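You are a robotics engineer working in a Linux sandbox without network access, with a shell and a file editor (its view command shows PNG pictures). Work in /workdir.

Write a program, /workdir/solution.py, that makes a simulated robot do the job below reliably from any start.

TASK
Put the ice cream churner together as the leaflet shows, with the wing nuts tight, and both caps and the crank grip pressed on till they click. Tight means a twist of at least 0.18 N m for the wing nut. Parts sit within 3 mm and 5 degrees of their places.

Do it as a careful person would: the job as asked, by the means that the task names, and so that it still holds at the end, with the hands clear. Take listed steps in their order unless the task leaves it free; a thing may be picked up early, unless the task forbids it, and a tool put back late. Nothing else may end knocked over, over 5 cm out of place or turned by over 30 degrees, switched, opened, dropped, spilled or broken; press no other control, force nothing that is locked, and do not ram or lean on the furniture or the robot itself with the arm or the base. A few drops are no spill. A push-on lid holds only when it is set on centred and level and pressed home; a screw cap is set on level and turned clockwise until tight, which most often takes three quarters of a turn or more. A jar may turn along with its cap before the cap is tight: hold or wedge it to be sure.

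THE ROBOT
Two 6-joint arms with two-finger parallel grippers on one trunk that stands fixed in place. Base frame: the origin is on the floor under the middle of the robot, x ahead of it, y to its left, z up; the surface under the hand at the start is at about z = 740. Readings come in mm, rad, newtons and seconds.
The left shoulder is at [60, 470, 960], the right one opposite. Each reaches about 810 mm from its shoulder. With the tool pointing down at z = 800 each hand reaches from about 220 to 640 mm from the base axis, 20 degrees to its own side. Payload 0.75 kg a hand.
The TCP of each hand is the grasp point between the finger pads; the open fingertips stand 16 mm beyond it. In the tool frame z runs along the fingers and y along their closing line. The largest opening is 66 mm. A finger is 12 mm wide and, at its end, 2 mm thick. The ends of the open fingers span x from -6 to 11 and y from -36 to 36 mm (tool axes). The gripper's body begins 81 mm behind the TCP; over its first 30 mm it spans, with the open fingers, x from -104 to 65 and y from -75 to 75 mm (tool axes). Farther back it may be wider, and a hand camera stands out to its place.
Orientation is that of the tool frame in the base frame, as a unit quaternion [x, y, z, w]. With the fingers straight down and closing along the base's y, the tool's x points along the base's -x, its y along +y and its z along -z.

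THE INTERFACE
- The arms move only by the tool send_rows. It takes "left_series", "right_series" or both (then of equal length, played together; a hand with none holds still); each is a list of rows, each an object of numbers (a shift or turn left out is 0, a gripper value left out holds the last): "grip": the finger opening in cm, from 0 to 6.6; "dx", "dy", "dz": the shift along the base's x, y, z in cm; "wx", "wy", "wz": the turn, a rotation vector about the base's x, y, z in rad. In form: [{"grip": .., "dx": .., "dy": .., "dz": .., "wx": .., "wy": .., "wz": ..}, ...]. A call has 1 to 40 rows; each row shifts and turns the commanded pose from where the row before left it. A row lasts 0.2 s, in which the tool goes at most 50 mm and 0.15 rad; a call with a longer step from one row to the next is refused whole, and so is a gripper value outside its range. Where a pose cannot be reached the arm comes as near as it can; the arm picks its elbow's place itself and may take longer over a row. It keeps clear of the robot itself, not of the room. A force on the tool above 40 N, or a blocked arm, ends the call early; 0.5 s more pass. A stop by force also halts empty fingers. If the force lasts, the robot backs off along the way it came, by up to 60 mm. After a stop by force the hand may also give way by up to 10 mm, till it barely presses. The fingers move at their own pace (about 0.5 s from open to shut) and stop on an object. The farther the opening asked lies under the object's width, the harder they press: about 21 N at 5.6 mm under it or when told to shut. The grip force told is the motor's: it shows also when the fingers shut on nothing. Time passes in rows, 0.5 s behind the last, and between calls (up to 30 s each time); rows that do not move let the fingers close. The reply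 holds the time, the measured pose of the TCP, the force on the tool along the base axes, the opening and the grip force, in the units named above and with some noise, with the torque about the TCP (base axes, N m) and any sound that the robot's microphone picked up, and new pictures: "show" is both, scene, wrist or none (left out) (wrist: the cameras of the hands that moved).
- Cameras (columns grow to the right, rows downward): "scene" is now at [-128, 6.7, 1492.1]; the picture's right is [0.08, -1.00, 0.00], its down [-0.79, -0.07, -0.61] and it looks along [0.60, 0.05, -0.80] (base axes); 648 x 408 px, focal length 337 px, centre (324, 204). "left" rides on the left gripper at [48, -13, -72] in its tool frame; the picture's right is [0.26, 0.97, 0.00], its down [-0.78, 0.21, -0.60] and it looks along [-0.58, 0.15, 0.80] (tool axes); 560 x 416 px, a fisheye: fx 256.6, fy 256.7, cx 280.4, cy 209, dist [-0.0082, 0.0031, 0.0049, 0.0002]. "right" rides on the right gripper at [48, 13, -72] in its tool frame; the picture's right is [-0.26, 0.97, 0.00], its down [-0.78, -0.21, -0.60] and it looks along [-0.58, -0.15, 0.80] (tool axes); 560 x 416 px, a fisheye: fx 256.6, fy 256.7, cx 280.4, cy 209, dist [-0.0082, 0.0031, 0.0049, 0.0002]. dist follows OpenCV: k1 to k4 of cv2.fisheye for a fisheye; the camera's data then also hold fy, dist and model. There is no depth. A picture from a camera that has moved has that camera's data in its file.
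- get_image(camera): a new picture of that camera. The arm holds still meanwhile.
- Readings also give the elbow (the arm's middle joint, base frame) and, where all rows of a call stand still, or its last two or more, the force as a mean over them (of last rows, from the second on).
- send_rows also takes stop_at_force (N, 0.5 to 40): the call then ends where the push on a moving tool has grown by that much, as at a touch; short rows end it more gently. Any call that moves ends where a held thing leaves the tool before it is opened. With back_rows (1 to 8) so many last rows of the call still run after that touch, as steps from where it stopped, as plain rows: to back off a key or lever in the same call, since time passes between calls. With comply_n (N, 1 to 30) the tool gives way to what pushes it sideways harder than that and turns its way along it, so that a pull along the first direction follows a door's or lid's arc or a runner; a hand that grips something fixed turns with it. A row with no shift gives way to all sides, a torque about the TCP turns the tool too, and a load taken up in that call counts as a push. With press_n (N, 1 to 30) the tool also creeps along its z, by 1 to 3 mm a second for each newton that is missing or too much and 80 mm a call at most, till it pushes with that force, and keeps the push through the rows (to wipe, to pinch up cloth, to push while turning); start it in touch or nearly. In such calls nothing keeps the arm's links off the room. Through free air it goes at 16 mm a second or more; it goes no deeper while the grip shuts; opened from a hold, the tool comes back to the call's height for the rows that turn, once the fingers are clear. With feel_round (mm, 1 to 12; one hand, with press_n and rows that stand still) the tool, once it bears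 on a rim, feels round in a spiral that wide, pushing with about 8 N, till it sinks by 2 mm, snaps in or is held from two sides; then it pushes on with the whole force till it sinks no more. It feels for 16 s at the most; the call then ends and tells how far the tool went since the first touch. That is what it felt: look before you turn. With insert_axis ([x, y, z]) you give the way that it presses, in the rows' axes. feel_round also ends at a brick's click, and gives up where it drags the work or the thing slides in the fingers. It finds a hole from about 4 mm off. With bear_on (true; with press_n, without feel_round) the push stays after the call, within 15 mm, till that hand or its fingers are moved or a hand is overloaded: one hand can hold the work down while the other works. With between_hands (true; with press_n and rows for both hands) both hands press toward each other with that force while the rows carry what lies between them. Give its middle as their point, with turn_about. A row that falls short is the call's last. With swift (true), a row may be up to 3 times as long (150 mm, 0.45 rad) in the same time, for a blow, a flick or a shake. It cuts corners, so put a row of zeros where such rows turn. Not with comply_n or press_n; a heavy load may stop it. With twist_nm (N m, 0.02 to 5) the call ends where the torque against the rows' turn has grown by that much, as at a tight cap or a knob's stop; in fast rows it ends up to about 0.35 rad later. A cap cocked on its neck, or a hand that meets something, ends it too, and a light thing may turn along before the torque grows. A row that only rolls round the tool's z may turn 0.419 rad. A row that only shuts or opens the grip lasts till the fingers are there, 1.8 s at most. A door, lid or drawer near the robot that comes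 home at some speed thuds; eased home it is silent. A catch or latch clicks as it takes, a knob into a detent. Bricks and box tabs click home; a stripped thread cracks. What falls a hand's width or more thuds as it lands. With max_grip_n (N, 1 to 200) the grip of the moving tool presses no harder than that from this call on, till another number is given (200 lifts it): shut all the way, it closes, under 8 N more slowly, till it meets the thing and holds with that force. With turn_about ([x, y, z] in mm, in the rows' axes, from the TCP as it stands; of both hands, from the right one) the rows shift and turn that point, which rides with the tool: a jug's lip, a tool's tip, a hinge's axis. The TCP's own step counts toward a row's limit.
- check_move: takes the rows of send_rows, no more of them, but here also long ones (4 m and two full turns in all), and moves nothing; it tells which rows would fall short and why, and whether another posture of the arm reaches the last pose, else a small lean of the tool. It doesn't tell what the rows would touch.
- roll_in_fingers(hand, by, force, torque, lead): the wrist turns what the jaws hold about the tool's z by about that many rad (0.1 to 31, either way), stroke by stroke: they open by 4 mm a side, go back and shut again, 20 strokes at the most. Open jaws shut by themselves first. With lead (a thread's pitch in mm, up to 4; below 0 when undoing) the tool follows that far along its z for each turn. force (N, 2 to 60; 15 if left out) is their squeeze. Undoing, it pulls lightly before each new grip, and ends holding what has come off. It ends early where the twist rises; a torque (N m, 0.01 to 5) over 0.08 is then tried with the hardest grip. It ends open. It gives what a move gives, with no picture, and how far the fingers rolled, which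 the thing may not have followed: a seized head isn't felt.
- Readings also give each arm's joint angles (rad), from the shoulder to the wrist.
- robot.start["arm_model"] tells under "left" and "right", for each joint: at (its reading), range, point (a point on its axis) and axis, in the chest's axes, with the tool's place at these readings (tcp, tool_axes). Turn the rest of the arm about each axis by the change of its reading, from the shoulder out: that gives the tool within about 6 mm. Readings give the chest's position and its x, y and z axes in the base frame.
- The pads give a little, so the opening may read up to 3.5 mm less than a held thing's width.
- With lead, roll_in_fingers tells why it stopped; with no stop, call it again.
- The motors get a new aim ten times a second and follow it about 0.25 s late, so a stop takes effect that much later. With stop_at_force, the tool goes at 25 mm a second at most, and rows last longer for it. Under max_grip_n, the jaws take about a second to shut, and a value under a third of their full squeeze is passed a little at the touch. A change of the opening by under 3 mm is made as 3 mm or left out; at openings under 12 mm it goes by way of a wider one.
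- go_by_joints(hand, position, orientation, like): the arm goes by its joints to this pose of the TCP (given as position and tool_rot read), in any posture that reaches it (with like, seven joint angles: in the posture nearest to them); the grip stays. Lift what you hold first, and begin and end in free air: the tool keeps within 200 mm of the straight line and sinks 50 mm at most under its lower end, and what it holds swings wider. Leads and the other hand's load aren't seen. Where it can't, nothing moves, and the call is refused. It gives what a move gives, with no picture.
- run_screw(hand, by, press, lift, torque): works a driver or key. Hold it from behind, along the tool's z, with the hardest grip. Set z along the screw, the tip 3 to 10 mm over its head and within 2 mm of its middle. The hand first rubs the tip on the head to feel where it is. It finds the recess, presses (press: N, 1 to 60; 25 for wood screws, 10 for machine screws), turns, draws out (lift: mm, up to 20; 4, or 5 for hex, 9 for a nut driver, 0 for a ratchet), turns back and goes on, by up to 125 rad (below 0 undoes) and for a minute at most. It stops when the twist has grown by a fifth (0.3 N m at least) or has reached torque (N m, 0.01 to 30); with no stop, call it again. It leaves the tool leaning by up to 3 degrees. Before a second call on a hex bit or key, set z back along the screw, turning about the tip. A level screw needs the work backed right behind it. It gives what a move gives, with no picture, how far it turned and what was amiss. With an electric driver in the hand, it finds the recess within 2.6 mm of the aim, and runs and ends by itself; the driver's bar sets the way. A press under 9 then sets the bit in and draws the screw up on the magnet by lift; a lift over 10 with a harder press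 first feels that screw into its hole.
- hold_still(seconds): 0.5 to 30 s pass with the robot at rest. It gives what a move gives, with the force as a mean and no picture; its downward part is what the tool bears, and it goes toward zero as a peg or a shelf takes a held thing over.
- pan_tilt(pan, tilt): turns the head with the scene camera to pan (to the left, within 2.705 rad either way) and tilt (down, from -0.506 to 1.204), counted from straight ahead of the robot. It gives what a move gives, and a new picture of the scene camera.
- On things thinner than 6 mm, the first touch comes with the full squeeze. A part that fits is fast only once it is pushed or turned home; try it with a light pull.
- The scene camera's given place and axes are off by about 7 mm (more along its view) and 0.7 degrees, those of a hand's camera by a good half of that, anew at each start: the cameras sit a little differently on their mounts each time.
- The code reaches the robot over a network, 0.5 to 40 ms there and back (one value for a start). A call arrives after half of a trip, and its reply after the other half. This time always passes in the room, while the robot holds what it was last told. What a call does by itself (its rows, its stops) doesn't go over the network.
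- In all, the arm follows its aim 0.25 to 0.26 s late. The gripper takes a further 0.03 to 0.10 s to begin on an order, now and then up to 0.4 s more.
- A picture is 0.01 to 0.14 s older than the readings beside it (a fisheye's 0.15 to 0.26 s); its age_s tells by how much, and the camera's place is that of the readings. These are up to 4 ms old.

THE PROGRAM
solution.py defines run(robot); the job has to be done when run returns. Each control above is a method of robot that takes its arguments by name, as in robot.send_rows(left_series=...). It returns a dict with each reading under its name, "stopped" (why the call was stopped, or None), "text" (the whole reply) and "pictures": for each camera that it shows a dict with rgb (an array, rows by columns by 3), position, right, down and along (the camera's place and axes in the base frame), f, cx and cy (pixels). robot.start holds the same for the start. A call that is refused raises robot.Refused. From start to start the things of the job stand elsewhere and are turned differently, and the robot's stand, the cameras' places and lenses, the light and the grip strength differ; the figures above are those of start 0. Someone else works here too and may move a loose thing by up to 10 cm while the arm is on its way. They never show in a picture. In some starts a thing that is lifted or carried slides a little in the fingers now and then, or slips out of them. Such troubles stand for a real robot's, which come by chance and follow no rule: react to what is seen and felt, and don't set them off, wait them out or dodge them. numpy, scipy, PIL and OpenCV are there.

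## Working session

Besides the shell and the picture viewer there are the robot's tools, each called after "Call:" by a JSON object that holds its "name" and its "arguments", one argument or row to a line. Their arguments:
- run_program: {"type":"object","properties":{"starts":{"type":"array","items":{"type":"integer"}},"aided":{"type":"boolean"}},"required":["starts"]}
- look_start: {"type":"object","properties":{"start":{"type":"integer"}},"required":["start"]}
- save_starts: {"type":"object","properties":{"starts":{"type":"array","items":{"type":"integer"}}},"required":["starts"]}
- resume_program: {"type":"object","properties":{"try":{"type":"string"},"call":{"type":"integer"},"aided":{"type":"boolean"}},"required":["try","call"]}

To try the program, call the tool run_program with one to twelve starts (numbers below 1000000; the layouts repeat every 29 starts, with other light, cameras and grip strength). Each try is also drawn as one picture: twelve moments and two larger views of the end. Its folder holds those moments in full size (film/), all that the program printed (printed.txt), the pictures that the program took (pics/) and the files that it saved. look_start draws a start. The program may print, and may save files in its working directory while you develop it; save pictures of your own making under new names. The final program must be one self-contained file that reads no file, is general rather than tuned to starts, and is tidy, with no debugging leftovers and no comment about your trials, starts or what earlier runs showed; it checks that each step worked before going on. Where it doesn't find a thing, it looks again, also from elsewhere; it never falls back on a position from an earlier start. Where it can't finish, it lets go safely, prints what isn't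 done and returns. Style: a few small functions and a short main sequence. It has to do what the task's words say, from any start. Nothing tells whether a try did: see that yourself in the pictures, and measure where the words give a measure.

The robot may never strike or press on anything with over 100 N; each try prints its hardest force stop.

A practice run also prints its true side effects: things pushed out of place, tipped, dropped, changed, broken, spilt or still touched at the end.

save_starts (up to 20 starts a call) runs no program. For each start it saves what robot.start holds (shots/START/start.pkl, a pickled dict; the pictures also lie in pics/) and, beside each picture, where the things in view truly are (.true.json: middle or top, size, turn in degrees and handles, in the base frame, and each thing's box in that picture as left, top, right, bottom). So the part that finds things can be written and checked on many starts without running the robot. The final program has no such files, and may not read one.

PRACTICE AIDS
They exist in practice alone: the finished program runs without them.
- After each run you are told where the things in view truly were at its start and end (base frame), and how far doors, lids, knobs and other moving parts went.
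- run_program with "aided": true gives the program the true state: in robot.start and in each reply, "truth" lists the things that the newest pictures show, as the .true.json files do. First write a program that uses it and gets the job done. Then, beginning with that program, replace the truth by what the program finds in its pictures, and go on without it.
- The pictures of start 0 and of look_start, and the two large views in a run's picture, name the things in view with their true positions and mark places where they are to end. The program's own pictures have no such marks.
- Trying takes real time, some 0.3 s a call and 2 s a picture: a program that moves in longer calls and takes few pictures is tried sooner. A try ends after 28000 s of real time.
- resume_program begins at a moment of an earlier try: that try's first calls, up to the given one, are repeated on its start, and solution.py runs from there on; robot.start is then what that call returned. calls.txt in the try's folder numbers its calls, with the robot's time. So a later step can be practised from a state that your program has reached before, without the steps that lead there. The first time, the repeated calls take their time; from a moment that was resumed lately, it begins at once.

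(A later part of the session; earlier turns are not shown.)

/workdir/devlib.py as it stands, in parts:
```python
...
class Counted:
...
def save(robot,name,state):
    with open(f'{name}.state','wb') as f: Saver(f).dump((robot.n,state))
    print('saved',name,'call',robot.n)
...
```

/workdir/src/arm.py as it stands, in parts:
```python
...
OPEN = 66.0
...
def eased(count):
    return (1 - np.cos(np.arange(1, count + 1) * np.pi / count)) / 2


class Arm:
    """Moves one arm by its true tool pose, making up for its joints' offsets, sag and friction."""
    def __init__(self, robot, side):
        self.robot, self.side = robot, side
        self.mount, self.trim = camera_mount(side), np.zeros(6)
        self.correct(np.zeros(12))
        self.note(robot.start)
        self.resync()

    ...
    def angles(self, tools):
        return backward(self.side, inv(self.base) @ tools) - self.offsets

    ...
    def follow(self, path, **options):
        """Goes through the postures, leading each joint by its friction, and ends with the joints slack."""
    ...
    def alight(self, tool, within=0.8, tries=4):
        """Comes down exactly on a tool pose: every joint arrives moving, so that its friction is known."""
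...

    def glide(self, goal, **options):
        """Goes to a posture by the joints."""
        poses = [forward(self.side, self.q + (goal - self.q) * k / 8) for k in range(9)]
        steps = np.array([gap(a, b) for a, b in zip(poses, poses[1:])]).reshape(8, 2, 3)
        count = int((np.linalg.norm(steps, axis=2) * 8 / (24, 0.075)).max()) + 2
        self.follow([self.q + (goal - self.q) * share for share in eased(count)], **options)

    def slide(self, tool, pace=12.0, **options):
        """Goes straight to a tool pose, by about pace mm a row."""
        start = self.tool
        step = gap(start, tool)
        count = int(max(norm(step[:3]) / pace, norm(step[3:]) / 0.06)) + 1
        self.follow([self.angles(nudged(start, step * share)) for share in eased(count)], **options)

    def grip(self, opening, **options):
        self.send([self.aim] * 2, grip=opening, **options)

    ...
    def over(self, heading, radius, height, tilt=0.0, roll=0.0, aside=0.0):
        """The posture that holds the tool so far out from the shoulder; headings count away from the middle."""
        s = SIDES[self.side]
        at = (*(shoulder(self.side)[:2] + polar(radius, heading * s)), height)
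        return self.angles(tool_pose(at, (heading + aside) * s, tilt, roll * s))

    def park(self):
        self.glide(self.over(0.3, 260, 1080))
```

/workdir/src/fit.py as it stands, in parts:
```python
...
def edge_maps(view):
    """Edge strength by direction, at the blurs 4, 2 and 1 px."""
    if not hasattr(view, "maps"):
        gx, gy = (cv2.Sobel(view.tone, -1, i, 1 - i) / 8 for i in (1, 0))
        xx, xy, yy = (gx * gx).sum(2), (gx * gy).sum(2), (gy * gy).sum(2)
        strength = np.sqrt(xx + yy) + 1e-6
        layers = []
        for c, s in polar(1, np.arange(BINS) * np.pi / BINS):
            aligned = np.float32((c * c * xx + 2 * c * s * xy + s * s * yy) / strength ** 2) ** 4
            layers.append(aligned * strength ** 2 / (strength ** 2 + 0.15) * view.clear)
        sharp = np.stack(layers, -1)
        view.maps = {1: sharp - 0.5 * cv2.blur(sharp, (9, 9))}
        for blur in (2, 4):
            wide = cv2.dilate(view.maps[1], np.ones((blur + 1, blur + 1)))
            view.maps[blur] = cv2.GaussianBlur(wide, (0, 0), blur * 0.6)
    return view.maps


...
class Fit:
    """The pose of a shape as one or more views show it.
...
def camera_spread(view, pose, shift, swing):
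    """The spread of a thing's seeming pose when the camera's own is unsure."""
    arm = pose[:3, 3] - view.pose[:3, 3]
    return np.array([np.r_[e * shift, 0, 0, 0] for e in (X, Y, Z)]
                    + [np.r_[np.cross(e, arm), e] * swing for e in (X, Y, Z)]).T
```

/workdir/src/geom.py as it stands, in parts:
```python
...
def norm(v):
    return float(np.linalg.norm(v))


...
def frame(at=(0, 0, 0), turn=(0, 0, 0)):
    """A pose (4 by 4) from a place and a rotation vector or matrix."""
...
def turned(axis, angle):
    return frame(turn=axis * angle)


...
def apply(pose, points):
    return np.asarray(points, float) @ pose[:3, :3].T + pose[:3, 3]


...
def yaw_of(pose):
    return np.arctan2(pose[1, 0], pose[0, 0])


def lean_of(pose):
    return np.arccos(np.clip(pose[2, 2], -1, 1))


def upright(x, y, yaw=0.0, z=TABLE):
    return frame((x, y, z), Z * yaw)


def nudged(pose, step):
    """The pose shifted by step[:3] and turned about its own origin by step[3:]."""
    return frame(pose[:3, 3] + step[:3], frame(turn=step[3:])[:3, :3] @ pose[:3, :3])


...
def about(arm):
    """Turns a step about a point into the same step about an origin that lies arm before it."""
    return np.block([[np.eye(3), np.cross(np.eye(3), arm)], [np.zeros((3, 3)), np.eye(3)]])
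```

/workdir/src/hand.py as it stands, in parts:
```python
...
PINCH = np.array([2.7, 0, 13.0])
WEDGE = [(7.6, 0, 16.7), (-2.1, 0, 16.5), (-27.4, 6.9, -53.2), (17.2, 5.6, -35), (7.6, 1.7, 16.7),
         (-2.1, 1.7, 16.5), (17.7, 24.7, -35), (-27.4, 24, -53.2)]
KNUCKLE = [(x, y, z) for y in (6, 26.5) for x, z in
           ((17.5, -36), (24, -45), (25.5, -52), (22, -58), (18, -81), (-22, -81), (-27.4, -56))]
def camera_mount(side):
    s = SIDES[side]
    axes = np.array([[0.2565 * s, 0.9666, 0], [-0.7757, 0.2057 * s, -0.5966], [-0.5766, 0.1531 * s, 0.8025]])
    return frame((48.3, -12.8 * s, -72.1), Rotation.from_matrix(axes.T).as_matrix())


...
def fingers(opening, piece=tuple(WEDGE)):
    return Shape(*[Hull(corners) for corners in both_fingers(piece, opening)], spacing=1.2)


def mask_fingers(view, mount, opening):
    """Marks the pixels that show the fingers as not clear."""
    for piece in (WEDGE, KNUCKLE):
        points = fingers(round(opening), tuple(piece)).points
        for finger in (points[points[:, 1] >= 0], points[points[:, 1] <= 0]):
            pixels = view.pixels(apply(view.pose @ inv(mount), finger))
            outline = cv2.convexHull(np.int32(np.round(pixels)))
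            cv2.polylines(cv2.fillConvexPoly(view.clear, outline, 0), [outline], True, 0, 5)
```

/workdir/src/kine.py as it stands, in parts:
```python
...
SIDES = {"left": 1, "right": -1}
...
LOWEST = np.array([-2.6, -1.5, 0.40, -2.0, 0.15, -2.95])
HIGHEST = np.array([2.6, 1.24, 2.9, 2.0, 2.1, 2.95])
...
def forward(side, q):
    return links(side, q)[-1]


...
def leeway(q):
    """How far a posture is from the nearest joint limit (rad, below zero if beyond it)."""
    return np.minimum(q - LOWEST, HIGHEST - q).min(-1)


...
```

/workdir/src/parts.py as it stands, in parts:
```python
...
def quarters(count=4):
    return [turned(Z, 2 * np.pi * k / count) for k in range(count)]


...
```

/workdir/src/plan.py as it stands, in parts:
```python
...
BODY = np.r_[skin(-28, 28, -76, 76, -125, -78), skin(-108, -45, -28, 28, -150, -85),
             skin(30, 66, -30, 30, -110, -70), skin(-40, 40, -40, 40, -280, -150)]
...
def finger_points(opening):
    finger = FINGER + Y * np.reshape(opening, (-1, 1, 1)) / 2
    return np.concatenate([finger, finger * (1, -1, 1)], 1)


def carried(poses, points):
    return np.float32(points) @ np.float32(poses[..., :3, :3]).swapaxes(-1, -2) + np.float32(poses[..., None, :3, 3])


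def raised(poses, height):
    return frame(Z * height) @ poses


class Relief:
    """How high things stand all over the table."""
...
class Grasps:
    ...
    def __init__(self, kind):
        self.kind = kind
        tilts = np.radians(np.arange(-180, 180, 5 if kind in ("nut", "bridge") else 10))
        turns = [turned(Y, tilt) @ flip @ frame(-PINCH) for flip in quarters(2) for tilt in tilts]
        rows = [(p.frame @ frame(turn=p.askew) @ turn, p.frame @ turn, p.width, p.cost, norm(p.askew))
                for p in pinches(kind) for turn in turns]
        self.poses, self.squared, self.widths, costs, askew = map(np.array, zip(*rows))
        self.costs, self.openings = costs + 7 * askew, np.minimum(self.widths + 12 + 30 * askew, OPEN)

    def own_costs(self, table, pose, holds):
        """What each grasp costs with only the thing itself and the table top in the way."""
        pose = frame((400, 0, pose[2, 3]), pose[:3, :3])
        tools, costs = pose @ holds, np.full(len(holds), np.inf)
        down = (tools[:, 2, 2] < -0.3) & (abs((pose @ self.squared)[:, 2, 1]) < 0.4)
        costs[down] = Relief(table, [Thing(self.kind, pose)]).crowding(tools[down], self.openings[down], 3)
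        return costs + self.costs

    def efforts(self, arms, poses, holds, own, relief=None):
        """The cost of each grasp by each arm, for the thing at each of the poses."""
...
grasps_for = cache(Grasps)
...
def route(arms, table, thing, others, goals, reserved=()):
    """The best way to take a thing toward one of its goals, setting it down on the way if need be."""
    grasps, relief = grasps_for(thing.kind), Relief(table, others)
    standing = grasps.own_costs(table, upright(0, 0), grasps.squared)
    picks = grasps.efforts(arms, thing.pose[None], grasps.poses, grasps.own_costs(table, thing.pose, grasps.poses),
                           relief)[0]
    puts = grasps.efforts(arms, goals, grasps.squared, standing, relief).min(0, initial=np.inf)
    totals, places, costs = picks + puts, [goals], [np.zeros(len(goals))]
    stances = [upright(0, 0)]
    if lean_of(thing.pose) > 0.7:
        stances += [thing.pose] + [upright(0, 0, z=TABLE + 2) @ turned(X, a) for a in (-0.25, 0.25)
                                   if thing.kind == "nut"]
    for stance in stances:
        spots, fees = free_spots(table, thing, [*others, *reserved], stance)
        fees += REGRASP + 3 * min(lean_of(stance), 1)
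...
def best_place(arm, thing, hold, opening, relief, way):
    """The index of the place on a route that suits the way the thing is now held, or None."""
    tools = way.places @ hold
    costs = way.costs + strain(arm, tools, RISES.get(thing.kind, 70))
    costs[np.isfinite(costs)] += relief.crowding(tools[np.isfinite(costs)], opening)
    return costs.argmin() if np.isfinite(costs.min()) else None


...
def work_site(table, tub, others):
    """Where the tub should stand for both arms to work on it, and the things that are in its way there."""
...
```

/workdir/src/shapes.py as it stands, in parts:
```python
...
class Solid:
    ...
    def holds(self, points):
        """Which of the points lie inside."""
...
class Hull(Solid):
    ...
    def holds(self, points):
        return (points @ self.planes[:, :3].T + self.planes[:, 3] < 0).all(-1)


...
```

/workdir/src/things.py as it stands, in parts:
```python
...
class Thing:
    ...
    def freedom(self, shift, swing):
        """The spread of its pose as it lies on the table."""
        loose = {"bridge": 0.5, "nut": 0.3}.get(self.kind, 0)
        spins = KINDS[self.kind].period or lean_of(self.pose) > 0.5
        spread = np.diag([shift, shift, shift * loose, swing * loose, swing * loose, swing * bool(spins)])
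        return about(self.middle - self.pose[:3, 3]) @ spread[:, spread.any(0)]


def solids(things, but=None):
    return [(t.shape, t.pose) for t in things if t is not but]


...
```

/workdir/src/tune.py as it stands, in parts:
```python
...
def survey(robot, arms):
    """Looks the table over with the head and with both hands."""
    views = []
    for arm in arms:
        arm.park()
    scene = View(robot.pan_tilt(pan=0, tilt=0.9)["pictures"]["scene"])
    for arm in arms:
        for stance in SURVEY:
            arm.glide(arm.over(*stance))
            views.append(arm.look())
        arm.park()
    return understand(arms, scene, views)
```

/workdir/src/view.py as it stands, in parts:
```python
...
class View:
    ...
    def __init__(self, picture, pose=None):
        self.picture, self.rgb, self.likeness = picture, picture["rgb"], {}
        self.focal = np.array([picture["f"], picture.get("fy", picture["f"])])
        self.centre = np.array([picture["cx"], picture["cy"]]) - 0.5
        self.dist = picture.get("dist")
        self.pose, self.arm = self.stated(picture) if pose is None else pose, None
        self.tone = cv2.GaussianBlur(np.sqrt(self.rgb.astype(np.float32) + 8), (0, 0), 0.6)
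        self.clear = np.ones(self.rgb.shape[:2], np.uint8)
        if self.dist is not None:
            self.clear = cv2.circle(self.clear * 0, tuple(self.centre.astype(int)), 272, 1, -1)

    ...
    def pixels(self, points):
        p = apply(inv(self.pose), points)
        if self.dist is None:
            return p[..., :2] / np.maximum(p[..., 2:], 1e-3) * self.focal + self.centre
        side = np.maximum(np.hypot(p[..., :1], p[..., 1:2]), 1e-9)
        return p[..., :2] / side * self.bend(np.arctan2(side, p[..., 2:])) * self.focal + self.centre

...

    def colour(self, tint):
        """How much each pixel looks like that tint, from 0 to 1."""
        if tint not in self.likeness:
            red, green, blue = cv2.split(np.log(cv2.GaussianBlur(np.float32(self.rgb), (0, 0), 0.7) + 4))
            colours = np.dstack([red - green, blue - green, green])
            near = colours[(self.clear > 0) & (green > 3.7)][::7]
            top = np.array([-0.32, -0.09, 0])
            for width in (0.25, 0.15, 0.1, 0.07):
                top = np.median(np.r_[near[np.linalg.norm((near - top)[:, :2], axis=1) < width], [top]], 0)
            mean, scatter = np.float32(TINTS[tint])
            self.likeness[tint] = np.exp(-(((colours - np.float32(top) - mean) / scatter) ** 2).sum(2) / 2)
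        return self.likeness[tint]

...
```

```bash
cd /workdir
python - <<'E'
s=open('src/plan.py').read()
s=s.replace('''        self.costs, self.openings = costs + 7 * askew, np.minimum(self.widths + 12 + 30 * askew, OPEN)
''','''        self.costs, self.openings = costs + 7 * askew, np.minimum(self.widths + 12 + 30 * askew, OPEN)
        self.final = np.where((kind != "nut") | (self.squared[:, 2, 2] < -0.999) & (costs == 0), 0, np.inf)
''')
s=s.replace("grasps.squared, standing, relief).min(0","grasps.squared, standing + grasps.final, relief).min(0")
open('src/plan.py','w').write(s)
s=open('src/view.py').read()
s=s.replace('''    def colour(self, tint):''','''    def cover(self, points, border=5):
        """Marks the outline around these points as not clear."""
        outline = cv2.convexHull(np.int32(np.round(self.pixels(points))))
        cv2.polylines(cv2.fillConvexPoly(self.clear, outline, 0), [outline], True, 0, border)
        self.maps = None

    def colour(self, tint):''')
s=s.replace("self.picture, self.rgb, self.likeness = picture, picture[\"rgb\"], {}","self.picture, self.rgb, self.likeness, self.maps = picture, picture[\"rgb\"], {}, None")
open('src/view.py','w').write(s)
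s=open('src/fit.py').read()
s=s.replace('if not hasattr(view, "maps"):','if view.maps is None:')
open('src/fit.py','w').write(s)
s=open('src/hand.py').read()
a=s.index('def mask_fingers')
s=s[:a]+'''def mask_fingers(view, mount, opening):
    """Marks the pixels that show the fingers as not clear."""
    for piece in (WEDGE, KNUCKLE):
        points = fingers(round(opening), tuple(piece)).points
        for finger in (points[points[:, 1] >= 0], points[points[:, 1] <= 0]):
            view.cover(apply(view.pose @ inv(mount), finger))
'''
open('src/hand.py','w').write(s)
s=open('src/arm.py').read()
s=s.replace('''    def glide(self, goal, **options):
        """Goes to a posture by the joints."""
        poses = [forward(self.side, self.q + (goal - self.q) * k / 8) for k in range(9)]
        steps = np.array([gap(a, b) for a, b in zip(poses, poses[1:])]).reshape(8, 2, 3)
        count = int((np.linalg.norm(steps, axis=2) * 8 / (24, 0.075)).max()) + 2
        self.follow([self.q + (goal - self.q) * share for share in eased(count)], **options)
''','''    def glide(self, *goals):
        """Goes by the joints from posture to posture."""
        path = []
        for start, goal in zip((self.q, *goals), goals):
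            poses = [forward(self.side, q) for q in np.linspace(start, goal, 9)]
            steps = np.array([gap(a, b) for a, b in zip(poses, poses[1:])]).reshape(8, 2, 3)
            count = int((np.linalg.norm(steps, axis=2) * 8 / (24, 0.075)).max()) + 2
            path += [start + (goal - start) * share for share in eased(count)]
        self.follow(path)
''')
s=s.replace('''    def park(self):
        self.glide(self.over(0.3, 260, 1080))
''','''    def home(self):
        return self.over(0.3, 260, 1080)
''')
s=s.replace('''        self.mount, self.trim = camera_mount(side), np.zeros(6)
''','''        self.mount, self.trim, self.held, self.hold = camera_mount(side), np.zeros(6), None, None
''')
open('src/arm.py','w').write(s)
s=open('src/tune.py').read()
s=s.replace("arm.park()","arm.glide(arm.home())")
open('src/tune.py','w').write(s)
E
cat > src/bench.py <<'E'
from plan import *
from tune import *


# ---------------------------------------------------------------- handling things

LIFT = np.array([0, -1, 0, 0, 1, 0])


def trace(*words):
    print(*[np.round(w, 2) if isinstance(w, (float, np.ndarray, np.floating)) else w for w in words])


class Trouble(Exception):
    """A step did not go as planned, and has to be begun anew."""


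class Bench:
    """The two arms, the table and the things on it, as far as they are known."""

    def __init__(self, robot):
        self.robot, self.arms = robot, [Arm(robot, side) for side in SIDES]
        self.table, self.things = survey(robot, self.arms)

    def all(self, kind):
        return [thing for thing in self.things if thing.kind == kind]

    def others(self, thing):
        return [other for other in self.things if other is not thing]

    def relief(self, but=None):
        return Relief(self.table, self.others(but))

    def bulk(self, arm, hold=None):
        """Points all over the hand and what it holds, in the tool's frame."""
        load = apply(inv(arm.hold), arm.held.shape.points[::9]) if arm.held else np.zeros((0, 3))
        return np.r_[BODY, finger_points(arm.opening)[0], load]

    def above(self, arm, tool, least=25):
        """The pose straight above a tool pose in which the hand is clear of everything near it."""
        return raised(tool, max(least, 14 - self.relief(arm.held).room(carried(tool, self.bulk(arm)), 20)))

    def travel(self, arm, goal):
        """Goes to a posture, as high as it takes to pass over everything, with the other arm out of the way."""
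        for other in self.arms:
            if other is not arm and abs(other.q - other.home()).max() > 0.2 and abs(goal - arm.home()).max() > 0.2:
                self.travel(other, other.home())
        relief, bulk, goal = self.relief(arm.held), self.bulk(arm), np.clip(goal, LOWEST, HIGHEST)

        def room(lift):
            path = np.linspace(arm.q, goal, 30) + LIFT * lift
            return relief.room(carried(np.array([arm.pose(q) for q in path]), bulk), 20).min()

        lift = next((lift for lift in np.arange(0, 0.6, 0.04) if room(lift) > 8 + 60 * min(lift, 0.2)), 0.6)
        stops = [np.clip(q + LIFT * lift, LOWEST, HIGHEST) for q in (arm.q, goal)]
        arm.glide(*stops * bool(lift), goal)
        if arm.stopped:
            raise Trouble(arm.stopped)

    def hover(self, arm, tool, least=25):
        self.travel(arm, arm.angles(self.above(arm, tool, least)))

    def rise(self, arm):
        arm.slide(self.above(arm, arm.tool))

    def look(self, arm):
        """Takes a picture, measures in it how the held thing sits in the fingers, and blanks that thing out."""
        view = arm.look()
        if arm.held:
            self.measure_hold(arm, view, [arm.hold])
            for solid in arm.held.shape.solids:
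                view.cover(apply(arm.held.pose, solid.ends[:, 0]), 3)
        return view

    def measure_hold(self, arm, view, holds):
        fits = []
        for hold in holds:
            pose = view.tool @ inv(hold)
            spread = np.kron(np.eye(2), view.tool[:3, :3]) @ np.diag([2, 1, 2, 0.06, 0.1, 0.06])
            fits.append(Fit(view, arm.held.shape, pose, about(apply(view.tool, PINCH) - pose[:3, 3]) @ spread))
        best = max(fits, key=lambda fit: fit.score)
        trace("  hold", best.score, gap(view.tool @ inv(holds[0]), best.pose) * [1, 1, 1, 57.3, 57.3, 57.3])
        arm.held.pose, arm.hold = best.pose, inv(best.pose) @ view.tool

    def refit(self, views, thing, shift=3.0, swing=0.08):
        """Corrects the pose of a thing by close views, and tells how well it fits them."""
        spread = np.c_[thing.freedom(shift, swing), camera_spread(views[0], thing.pose, 0.6, 0.002)]
        held = [arm.held for arm in self.arms]
        fit = Fit(views, thing.shape, thing.pose, spread, solids([t for t in self.things if t not in held], thing))
        trace("  see", thing.kind, fit.score, gap(thing.pose, fit.pose) * [1, 1, 1, 57.3, 57.3, 57.3])
        if fit.score > 0.3:
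            thing.pose = fit.pose
        return fit.score

    def seize(self, arm, thing, grasp):
        """Looks at a thing from close by and shuts the fingers on it."""
        grasps = grasps_for(thing.kind)
        arm.grip(OPEN)
        self.hover(arm, thing.pose @ grasps.poses[grasp], 35)
        if self.refit([arm.look()], thing) < 0.3:
            raise Trouble(f"the {thing.kind} is not where it was")
        tool = thing.pose @ grasps.poses[grasp]
        arm.grip(grasps.openings[grasp])
        arm.slide(raised(tool, 12))
        arm.alight(tool, 1.2)
        miss = gap(tool, arm.tool)
        arm.grip(0)
        trace("  shut", arm.opening, grasps.widths[grasp], miss[:3], arm.stopped)
        arm.held, arm.hold = thing, inv(thing.pose) @ arm.tool

    def pick(self, arm, thing, grasp):
        self.seize(arm, thing, grasp)
        self.rise(arm)
        self.measure_hold(arm, arm.look(), [arm.hold, grasps_for(thing.kind).squared[grasp]])

    def release(self, arm):
        thing, arm.held = arm.held, None
        thing.pose = arm.tool @ inv(arm.hold)
        arm.grip(arm.opening + 11)
        self.rise(arm)

    def set_down(self, arm, pose):
        """Stands the held thing on the table."""
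        thing = arm.held
        self.hover(arm, pose @ arm.hold)
        self.look(arm)
        tool = pose @ arm.hold
        arm.slide(raised(tool, 12))
        arm.alight(raised(tool, 1.5), 2)
        arm.slide(raised(tool, -2))
        self.release(arm)
        if lean_of(pose) < 0.7:
            thing.pose = upright(*thing.pose[:2, 3], yaw_of(thing.pose))
        arm.grip(OPEN)
        self.refit([arm.look()], thing)

    def drag(self, tub, site):
        """Slides the tub toward a site by its wall, as far as one hold reaches."""
        grasps, relief = grasps_for("tub"), self.relief(tub)
        stages = np.array([nudged(tub.pose, gap(tub.pose, site) * share) for share in np.linspace(0, 1, 11)])
        own = grasps.own_costs(self.table, tub.pose, grasps.poses)
        costs = np.maximum.accumulate(grasps.efforts(self.arms, stages, grasps.poses, own, relief))
        rolls = np.stack([arm.angles(stages[:, None] @ grasps.poses)[..., 5] for arm in self.arms], 1)
        costs[abs(rolls - rolls[0]) > 3] = np.inf
        costs = costs - 1.0 * np.arange(11)[:, None, None]
        last, arm, grasp = np.unravel_index(costs.argmin(), costs.shape)
        trace("drag", last, arm, costs.min() + last)
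        arm = self.arms[arm]
        self.seize(arm, tub, grasp)
        start, step = tub.pose, gap(tub.pose, stages[last])
        count = int(max(norm(step[:3]) / 9, norm(step[3:]) / 0.06)) + 2
        arm.follow([arm.angles(nudged(start, step * share) @ arm.hold) for share in eased(count)])
        trace("  dragged", arm.stopped, gap(stages[last] @ arm.hold, arm.tool))
        self.release(arm)
        tub.pose = upright(*tub.pose[:2, 3], yaw_of(tub.pose))
        arm.grip(OPEN)
        self.refit([arm.look()], tub, 6, 0.15)
E
cat > src/job.py <<'E'
from bench import *


# ---------------------------------------------------------------- the churner

SEATS = {  # on what a part sits, where, in how many turns, and from how high above its seat it is guided
    "pack": ("tub", (0, 0, TUB_FLOOR), 4, 70), "can": ("tub", (0, 0, TUB_FLOOR), 24, 90),
    "dasher": ("can", (0, 0, 8), 4, 105), "lid": ("can", (0, 0, 109), 24, 60), "bridge": ("tub", (0, 0, POST_TOP), 2, 14),
    "nut": ("bridge", (POST, 0, 8), 12, 6), "small gear": ("bridge", (0, 0, 9), 4, 20),
    "large gear": ("bridge", (*AXLE, 9), 1, 26), "grip": ("large gear", (*CRANK, 8), 24, 18),
    "black cap": ("bridge", (*AXLE, 29), 24, 7), "white cap": ("bridge", (0, 0, 29), 24, 7)}


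def seats(bench, kind):
    base, at, count, _ = SEATS[kind]
    base = bench.all(base)[0].pose
    if kind == "dasher":
        base = frame(base[:3, 3], bench.all("tub")[0].pose[:3, :3])
    local = [frame(at) @ turn @ turned(Z, np.pi / 4 * (kind == "pack")) for turn in quarters(count)]
    if kind == "nut":
        local += [turned(Z, np.pi) @ pose for pose in local]
    taken = [thing.middle for thing in bench.all(kind) if thing.seated]
    return np.array([base @ pose for pose in local
                     if all(norm(apply(base @ pose, SHAPES[kind].middle) - middle) > 30 for middle in taken)])


def look_round(bench, arm, tool):
    """Views of the place under a tool pose, from both sides of the hand."""
    views = []
    for side in (1, -1):
        aside = tool[:3, :3] @ (-20, 60 * side, 0) * (1, 1, 0)
        pose = bench.above(arm, frame(aside) @ tool, bench.above(arm, tool)[2, 3] - tool[2, 3])
        if leeway(arm.angles(pose)) > 0:
            bench.travel(arm, arm.angles(pose))
            views.append(bench.look(arm))
    return views


def insert(bench, arm, seat):
    thing = arm.held
    base = bench.all(SEATS[thing.kind][0])[0]
    local = inv(base.pose) @ seat
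    bench.refit(look_round(bench, arm, seat @ arm.hold), base, 2, 0.02)
    seat = base.pose @ local
    bench.hover(arm, seat @ arm.hold)
    bench.look(arm)
    tool, guided = seat @ arm.hold, SEATS[thing.kind][3]
    arm.slide(raised(tool, guided + 14))
    arm.alight(raised(tool, guided + 4))
    trace("  over", gap(raised(tool, guided + 4), arm.tool)[:3], arm.stopped)
    arm.slide(raised(tool, -4), pace=6)
    trace("  in", gap(tool, arm.tool)[:3], arm.stopped, arm.reply[arm.side + "_wrist_force"])
    bench.look(arm)
    bench.release(arm)
    arm.grip(OPEN)
    thing.pose, thing.seated = seat, True
    bench.refit([arm.look()], thing)


def carry(bench, things, goals, reserved=()):
    """Takes one of the things to a goal, or to a spot on the way there."""
    thing, way = min(((t, route(bench.arms, bench.table, t, bench.others(t), goals, reserved)) for t in things),
                     key=lambda pair: pair[1].cost)
    trace("carry", thing.kind, way.arm.side, way.cost, thing.middle)
    bench.pick(way.arm, thing, way.grasp)
    place = best_place(way.arm, thing, way.arm.hold, way.arm.opening + 11, bench.relief(thing), way)
    if place < len(goals):
        insert(bench, way.arm, goals[place])
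    else:
        bench.set_down(way.arm, way.places[place])


def place_tub(bench):
    tub = bench.all("tub")[0]
    for _ in range(9):
        site, blockers = work_site(bench.table, tub, bench.others(tub))
        trace("site", site[:2, 3], yaw_of(site), [t.kind for t in blockers])
        if blockers:
            lane = [Thing("tub", nudged(tub.pose, gap(tub.pose, site) * k / 4)) for k in range(1, 5)]
            carry(bench, blockers, np.zeros((0, 4, 4)), lane)
        elif norm(gap(tub.pose, site)) > 1:
            bench.drag(tub, site)
        else:
            return


def fit_part(bench, kind):
    count = sum(t.seated for t in bench.all(kind))
    for _ in range(4):
        carry(bench, [t for t in bench.all(kind) if not t.seated], seats(bench, kind))
        if sum(t.seated for t in bench.all(kind)) > count:
            return
E
cat > solution.py <<'E'
import sys; sys.path.insert(0,'/workdir')
from devlib import *
from job import *
def run(robot):
    robot=Counted(robot); bench=Bench(robot); save(robot,'s',bench)
    place_tub(bench); save(robot,'tub',bench)
    for i,kind in enumerate(['pack']*4+['can']):
        fit_part(bench,kind); save(robot,f'{kind}{i}',bench)
E
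```

```text
(no output)
```

Call:
{"name": "run_program", "arguments": {
  "starts": [5]
}}

```text
start 5: the program ran to its end; ended at 470 s after 184 calls; force stops 0; side effects: none; picture: runs/018_start5/film.png
truly, at the start (base frame, mm): churn tub middle [325.0, 117.0, 823.0], turned -166.0 degrees; cold pack middle [513.0, 512.0, 789.0], turned -180.0 degrees; cold pack middle [361.0, 560.0, 789.0], turned -32.0 degrees; cold pack middle [556.0, 394.0, 789.0], turned 128.0 degrees; cold pack middle [467.0, 275.0, 789.0], turned 129.0 degrees; churn can middle [395.0, 439.0, 797.0], turned 8.0 degrees; churn dasher middle [246.0, 289.0, 826.0], turned 177.0 degrees; churn lid middle [240.0, 470.0, 753.0], turned -116.0 degrees; churn bridge middle [472.0, -157.0, 773.0], turned -83.0 degrees; small gear middle [521.0, 47.0, 750.0], turned 56.0 degrees; large gear middle [345.0, -238.0, 754.0], turned -1.0 degrees; wing nut middle [265.0, -362.0, 746.0], turned 109.0 degrees; wing nut middle [290.0, -91.0, 746.0], turned 53.0 degrees; white shaft cap middle [411.0, -12.0, 748.0], turned -27.0 degrees; black axle cap middle [371.0, -340.0, 748.0], turned 75.0 degrees; wooden crank grip middle [304.0, -150.0, 749.0], turned -178.0 degrees
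truly, at the end (base frame, mm): churn tub middle [273.0, 42.0, 823.0], turned -163.0 degrees; cold pack middle [296.0, 87.0, 801.0], turned 62.0 degrees; cold pack middle [318.0, 16.0, 801.0], turned -28.0 degrees; cold pack middle [251.0, -5.0, 801.0], turned -117.0 degrees; cold pack middle [227.0, 65.0, 801.0], turned 154.0 degrees; churn can middle [273.0, 41.0, 809.0], turned 120.0 degrees; churn dasher middle [246.0, 289.0, 826.0], turned 177.0 degrees; churn lid middle [240.0, 470.0, 753.0], turned -116.0 degrees; churn bridge middle [472.0, -157.0, 773.0], turned -83.0 degrees; small gear middle [521.0, 47.0, 750.0], turned 56.0 degrees; large gear middle [345.0, -238.0, 754.0], turned -1.0 degrees; wing nut middle [265.0, -362.0, 746.0], turned 109.0 degrees; wing nut middle [290.0, -91.0, 746.0], turned 53.0 degrees; white shaft cap middle [411.0, -12.0, 748.0], turned -27.0 degrees; black axle cap middle [371.0, -340.0, 748.0], turned 75.0 degrees; wooden crank grip middle [304.0, -150.0, 749.0], turned -178.0 degrees
0.01] None
  in [-0.84 -1.81  3.57] None [-0.1, -0.6, 10.2]
  hold 0.56 [ 4.97 -4.59  4.12 -2.62 -3.06 -0.11]
  see pack 0.72 [-1.68 -1.55  2.75 -0.07  0.03  0.18]
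saved pack0 call 77
carry pack left 0.21 [509.28 515.82 789.5 ]
  see pack 0.71 [ 0.19  0.95 -0.86 -0.02  0.08 -0.34]
  shut 21.4 21 [0.77 0.07 1.55] None
  hold 0.67 [ 0.53 -0.44 -0.28 -0.33 -0.16 -0.1 ]
  hold 0.69 [ 0.19  0.03  0.18  0.02 -0.06  0.23]
  hold 0.65 [-0.11  0.09  0.07  0.05  0.04 -0.01]
  see tub 0.65 [-0.03  0.87 -0.38  0.04 -0.02 -0.05]
  hold 0.67 [-0.02  0.05 -0.16  0.05  0.05 -0.01]
  over [-0.04 -0.7  -0.19] None
  in [ 0.39 -1.25  3.18] None [1.5, 0.0, 9.9]
  hold 0.72 [-0.86  1.1  -0.28  0.66  0.44 -0.24]
  see pack 0.67 [ 0.62 -1.16  2.19  0.01  0.01  0.05]
saved pack1 call 105
carry pack left 0.26 [551.99 397.64 789.5 ]
  see pack 0.68 [ 0.51  0.42 -0.58  0.06  0.07 -0.56]
  shut 21.4 21 [-0.4  -0.73  0.71] None
  hold 0.66 [ 0.02 -0.31 -0.06 -0.51  0.1  -0.16]
  hold 0.69 [ 0.27  0.06  0.    0.07 -0.02 -0.21]
  hold 0.64 [ 0.06 -0.31 -0.21 -0.14 -0.01 -0.09]
  see tub 0.63 [-0.46 -0.31  0.08  0.01  0.03  0.08]
  hold 0.68 [-0.02  0.14  0.04  0.05 -0.06  0.09]
  over [-0.32 -0.6   0.36] None
  in [ 0.55 -0.75  2.86] None [0.5, -0.4, 5.1]
  hold 0.62 [-0.21 -0.46 -0.26 -0.26  0.24 -0.23]
  see pack 0.7 [ 0.67 -1.02  2.48  0.06  0.06 -0.32]
saved pack2 call 130
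carry pack left 0.27 [356.91 564.13 789.5 ]
  see pack 0.7 [ 0.82  1.22 -0.31  0.08  0.07 -0.17]
  shut 21.4 21 [ 0.11 -0.67  0.45] None
  hold 0.66 [-0.32 -0.45  0.71  0.47  0.54  1.07]
  hold 0.72 [-0.06 -0.24 -0.03 -0.13  0.02  0.05]
  see tub 0.7 [-0.11  0.52 -0.05  0.05  0.02  0.05]
  hold 0.74 [ 0.23  0.11 -0.04  0.08 -0.16  0.02]
  over [-0.51  0.56 -0.39] None
  in [ 0.32 -1.68  3.61] None [0.5, 0.0, 6.9]
  hold 0.61 [-0.92  1.84  0.99  1.12  0.57 -0.02]
  see pack 0.71 [ 0.72 -1.14  2.89  0.09  0.01 -0.48]
saved pack3 call 156
carry can left 0.22 [391.25 442.88 797.5 ]
  see can 0.66 [ 0.76  0.55  0.26 -0.02  0.03 -0.  ]
  shut 2.0 2 [ 0.97  0.17 -1.39] None
  hold 0.56 [ 1.03 -0.82 -1.45 -0.31  0.17  0.83]
  hold 0.78 [-0.58  1.09  1.17  0.23  0.19  1.07]
  hold 0.77 [ 0.17 -0.18  0.05 -0.11 -0.08 -0.08]
  see tub 0.58 [-0.16 -0.8   0.45 -0.02  0.02 -0.22]
  hold 0.75 [-0.12  0.15 -0.18  0.12  0.05  0.48]
  over [ 0.    0.34 -0.74] None
  in [ 0.03 -0.86  3.67] None [-1.1, 2.7, 10.6]
  hold 0.7 [ 0.34  0.1   0.09  0.05 -0.19 -0.58]
  see can 0.53 [ 0.09 -1.63  1.62 -0.08  0.05  0.  ]
saved can4 call 184
```

```bash
cd /workdir && wc -l src/*.py && cat solution.py devlib.py
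```

```text
  139 src/arm.py
  157 src/bench.py
  119 src/fit.py
   92 src/geom.py
   34 src/hand.py
   92 src/job.py
   61 src/kine.py
   60 src/parts.py
  231 src/plan.py
  158 src/shapes.py
  129 src/things.py
  104 src/tune.py
  106 src/view.py
 1482 total
import sys; sys.path.insert(0,'/workdir')
from devlib import *
from job import *
def run(robot):
    robot=Counted(robot); bench=Bench(robot); save(robot,'s',bench)
    place_tub(bench); save(robot,'tub',bench)
    for i,kind in enumerate(['pack']*4+['can']):
        fit_part(bench,kind); save(robot,f'{kind}{i}',bench)
"""dev: counting robot, state save/load"""
import sys,os; os.environ['OMP_NUM_THREADS']='1'; os.environ['OPENBLAS_NUM_THREADS']='1'
sys.path.insert(0,'/workdir/src')
import pickle, numpy as np
np.set_printoptions(precision=2,suppress=True,linewidth=170)
DEG=np.array([1,1,1,57.3,57.3,57.3])
class Counted:
    def __init__(s,robot,n=0): s.__dict__.update(r=robot,n=n,start=robot.start,Refused=robot.Refused)
    def __getattr__(s,k):
        f=getattr(s.r,k)
        def call(**kw):
            s.n+=1; return f(**kw)
        return call
class Saver(pickle.Pickler):
    def persistent_id(s,o):
        from shapes import Shape
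        from parts import SHAPES
        if isinstance(o,Counted): return 'robot'
        if isinstance(o,Shape):
            for k,v in SHAPES.items():
                if v is o: return k
def save(robot,name,state):
    with open(f'{name}.state','wb') as f: Saver(f).dump((robot.n,state))
    print('saved',name,'call',robot.n)
def load(robot,path):
    from parts import SHAPES
    r=Counted(robot) if robot else None
    class L(pickle.Unpickler):
        def persistent_load(s,k): return r if k=='robot' else SHAPES[k]
    n,state=L(open('/workdir/runs/'+path+'.state','rb')).load()
    if r: r.n=n
    return r,state
```

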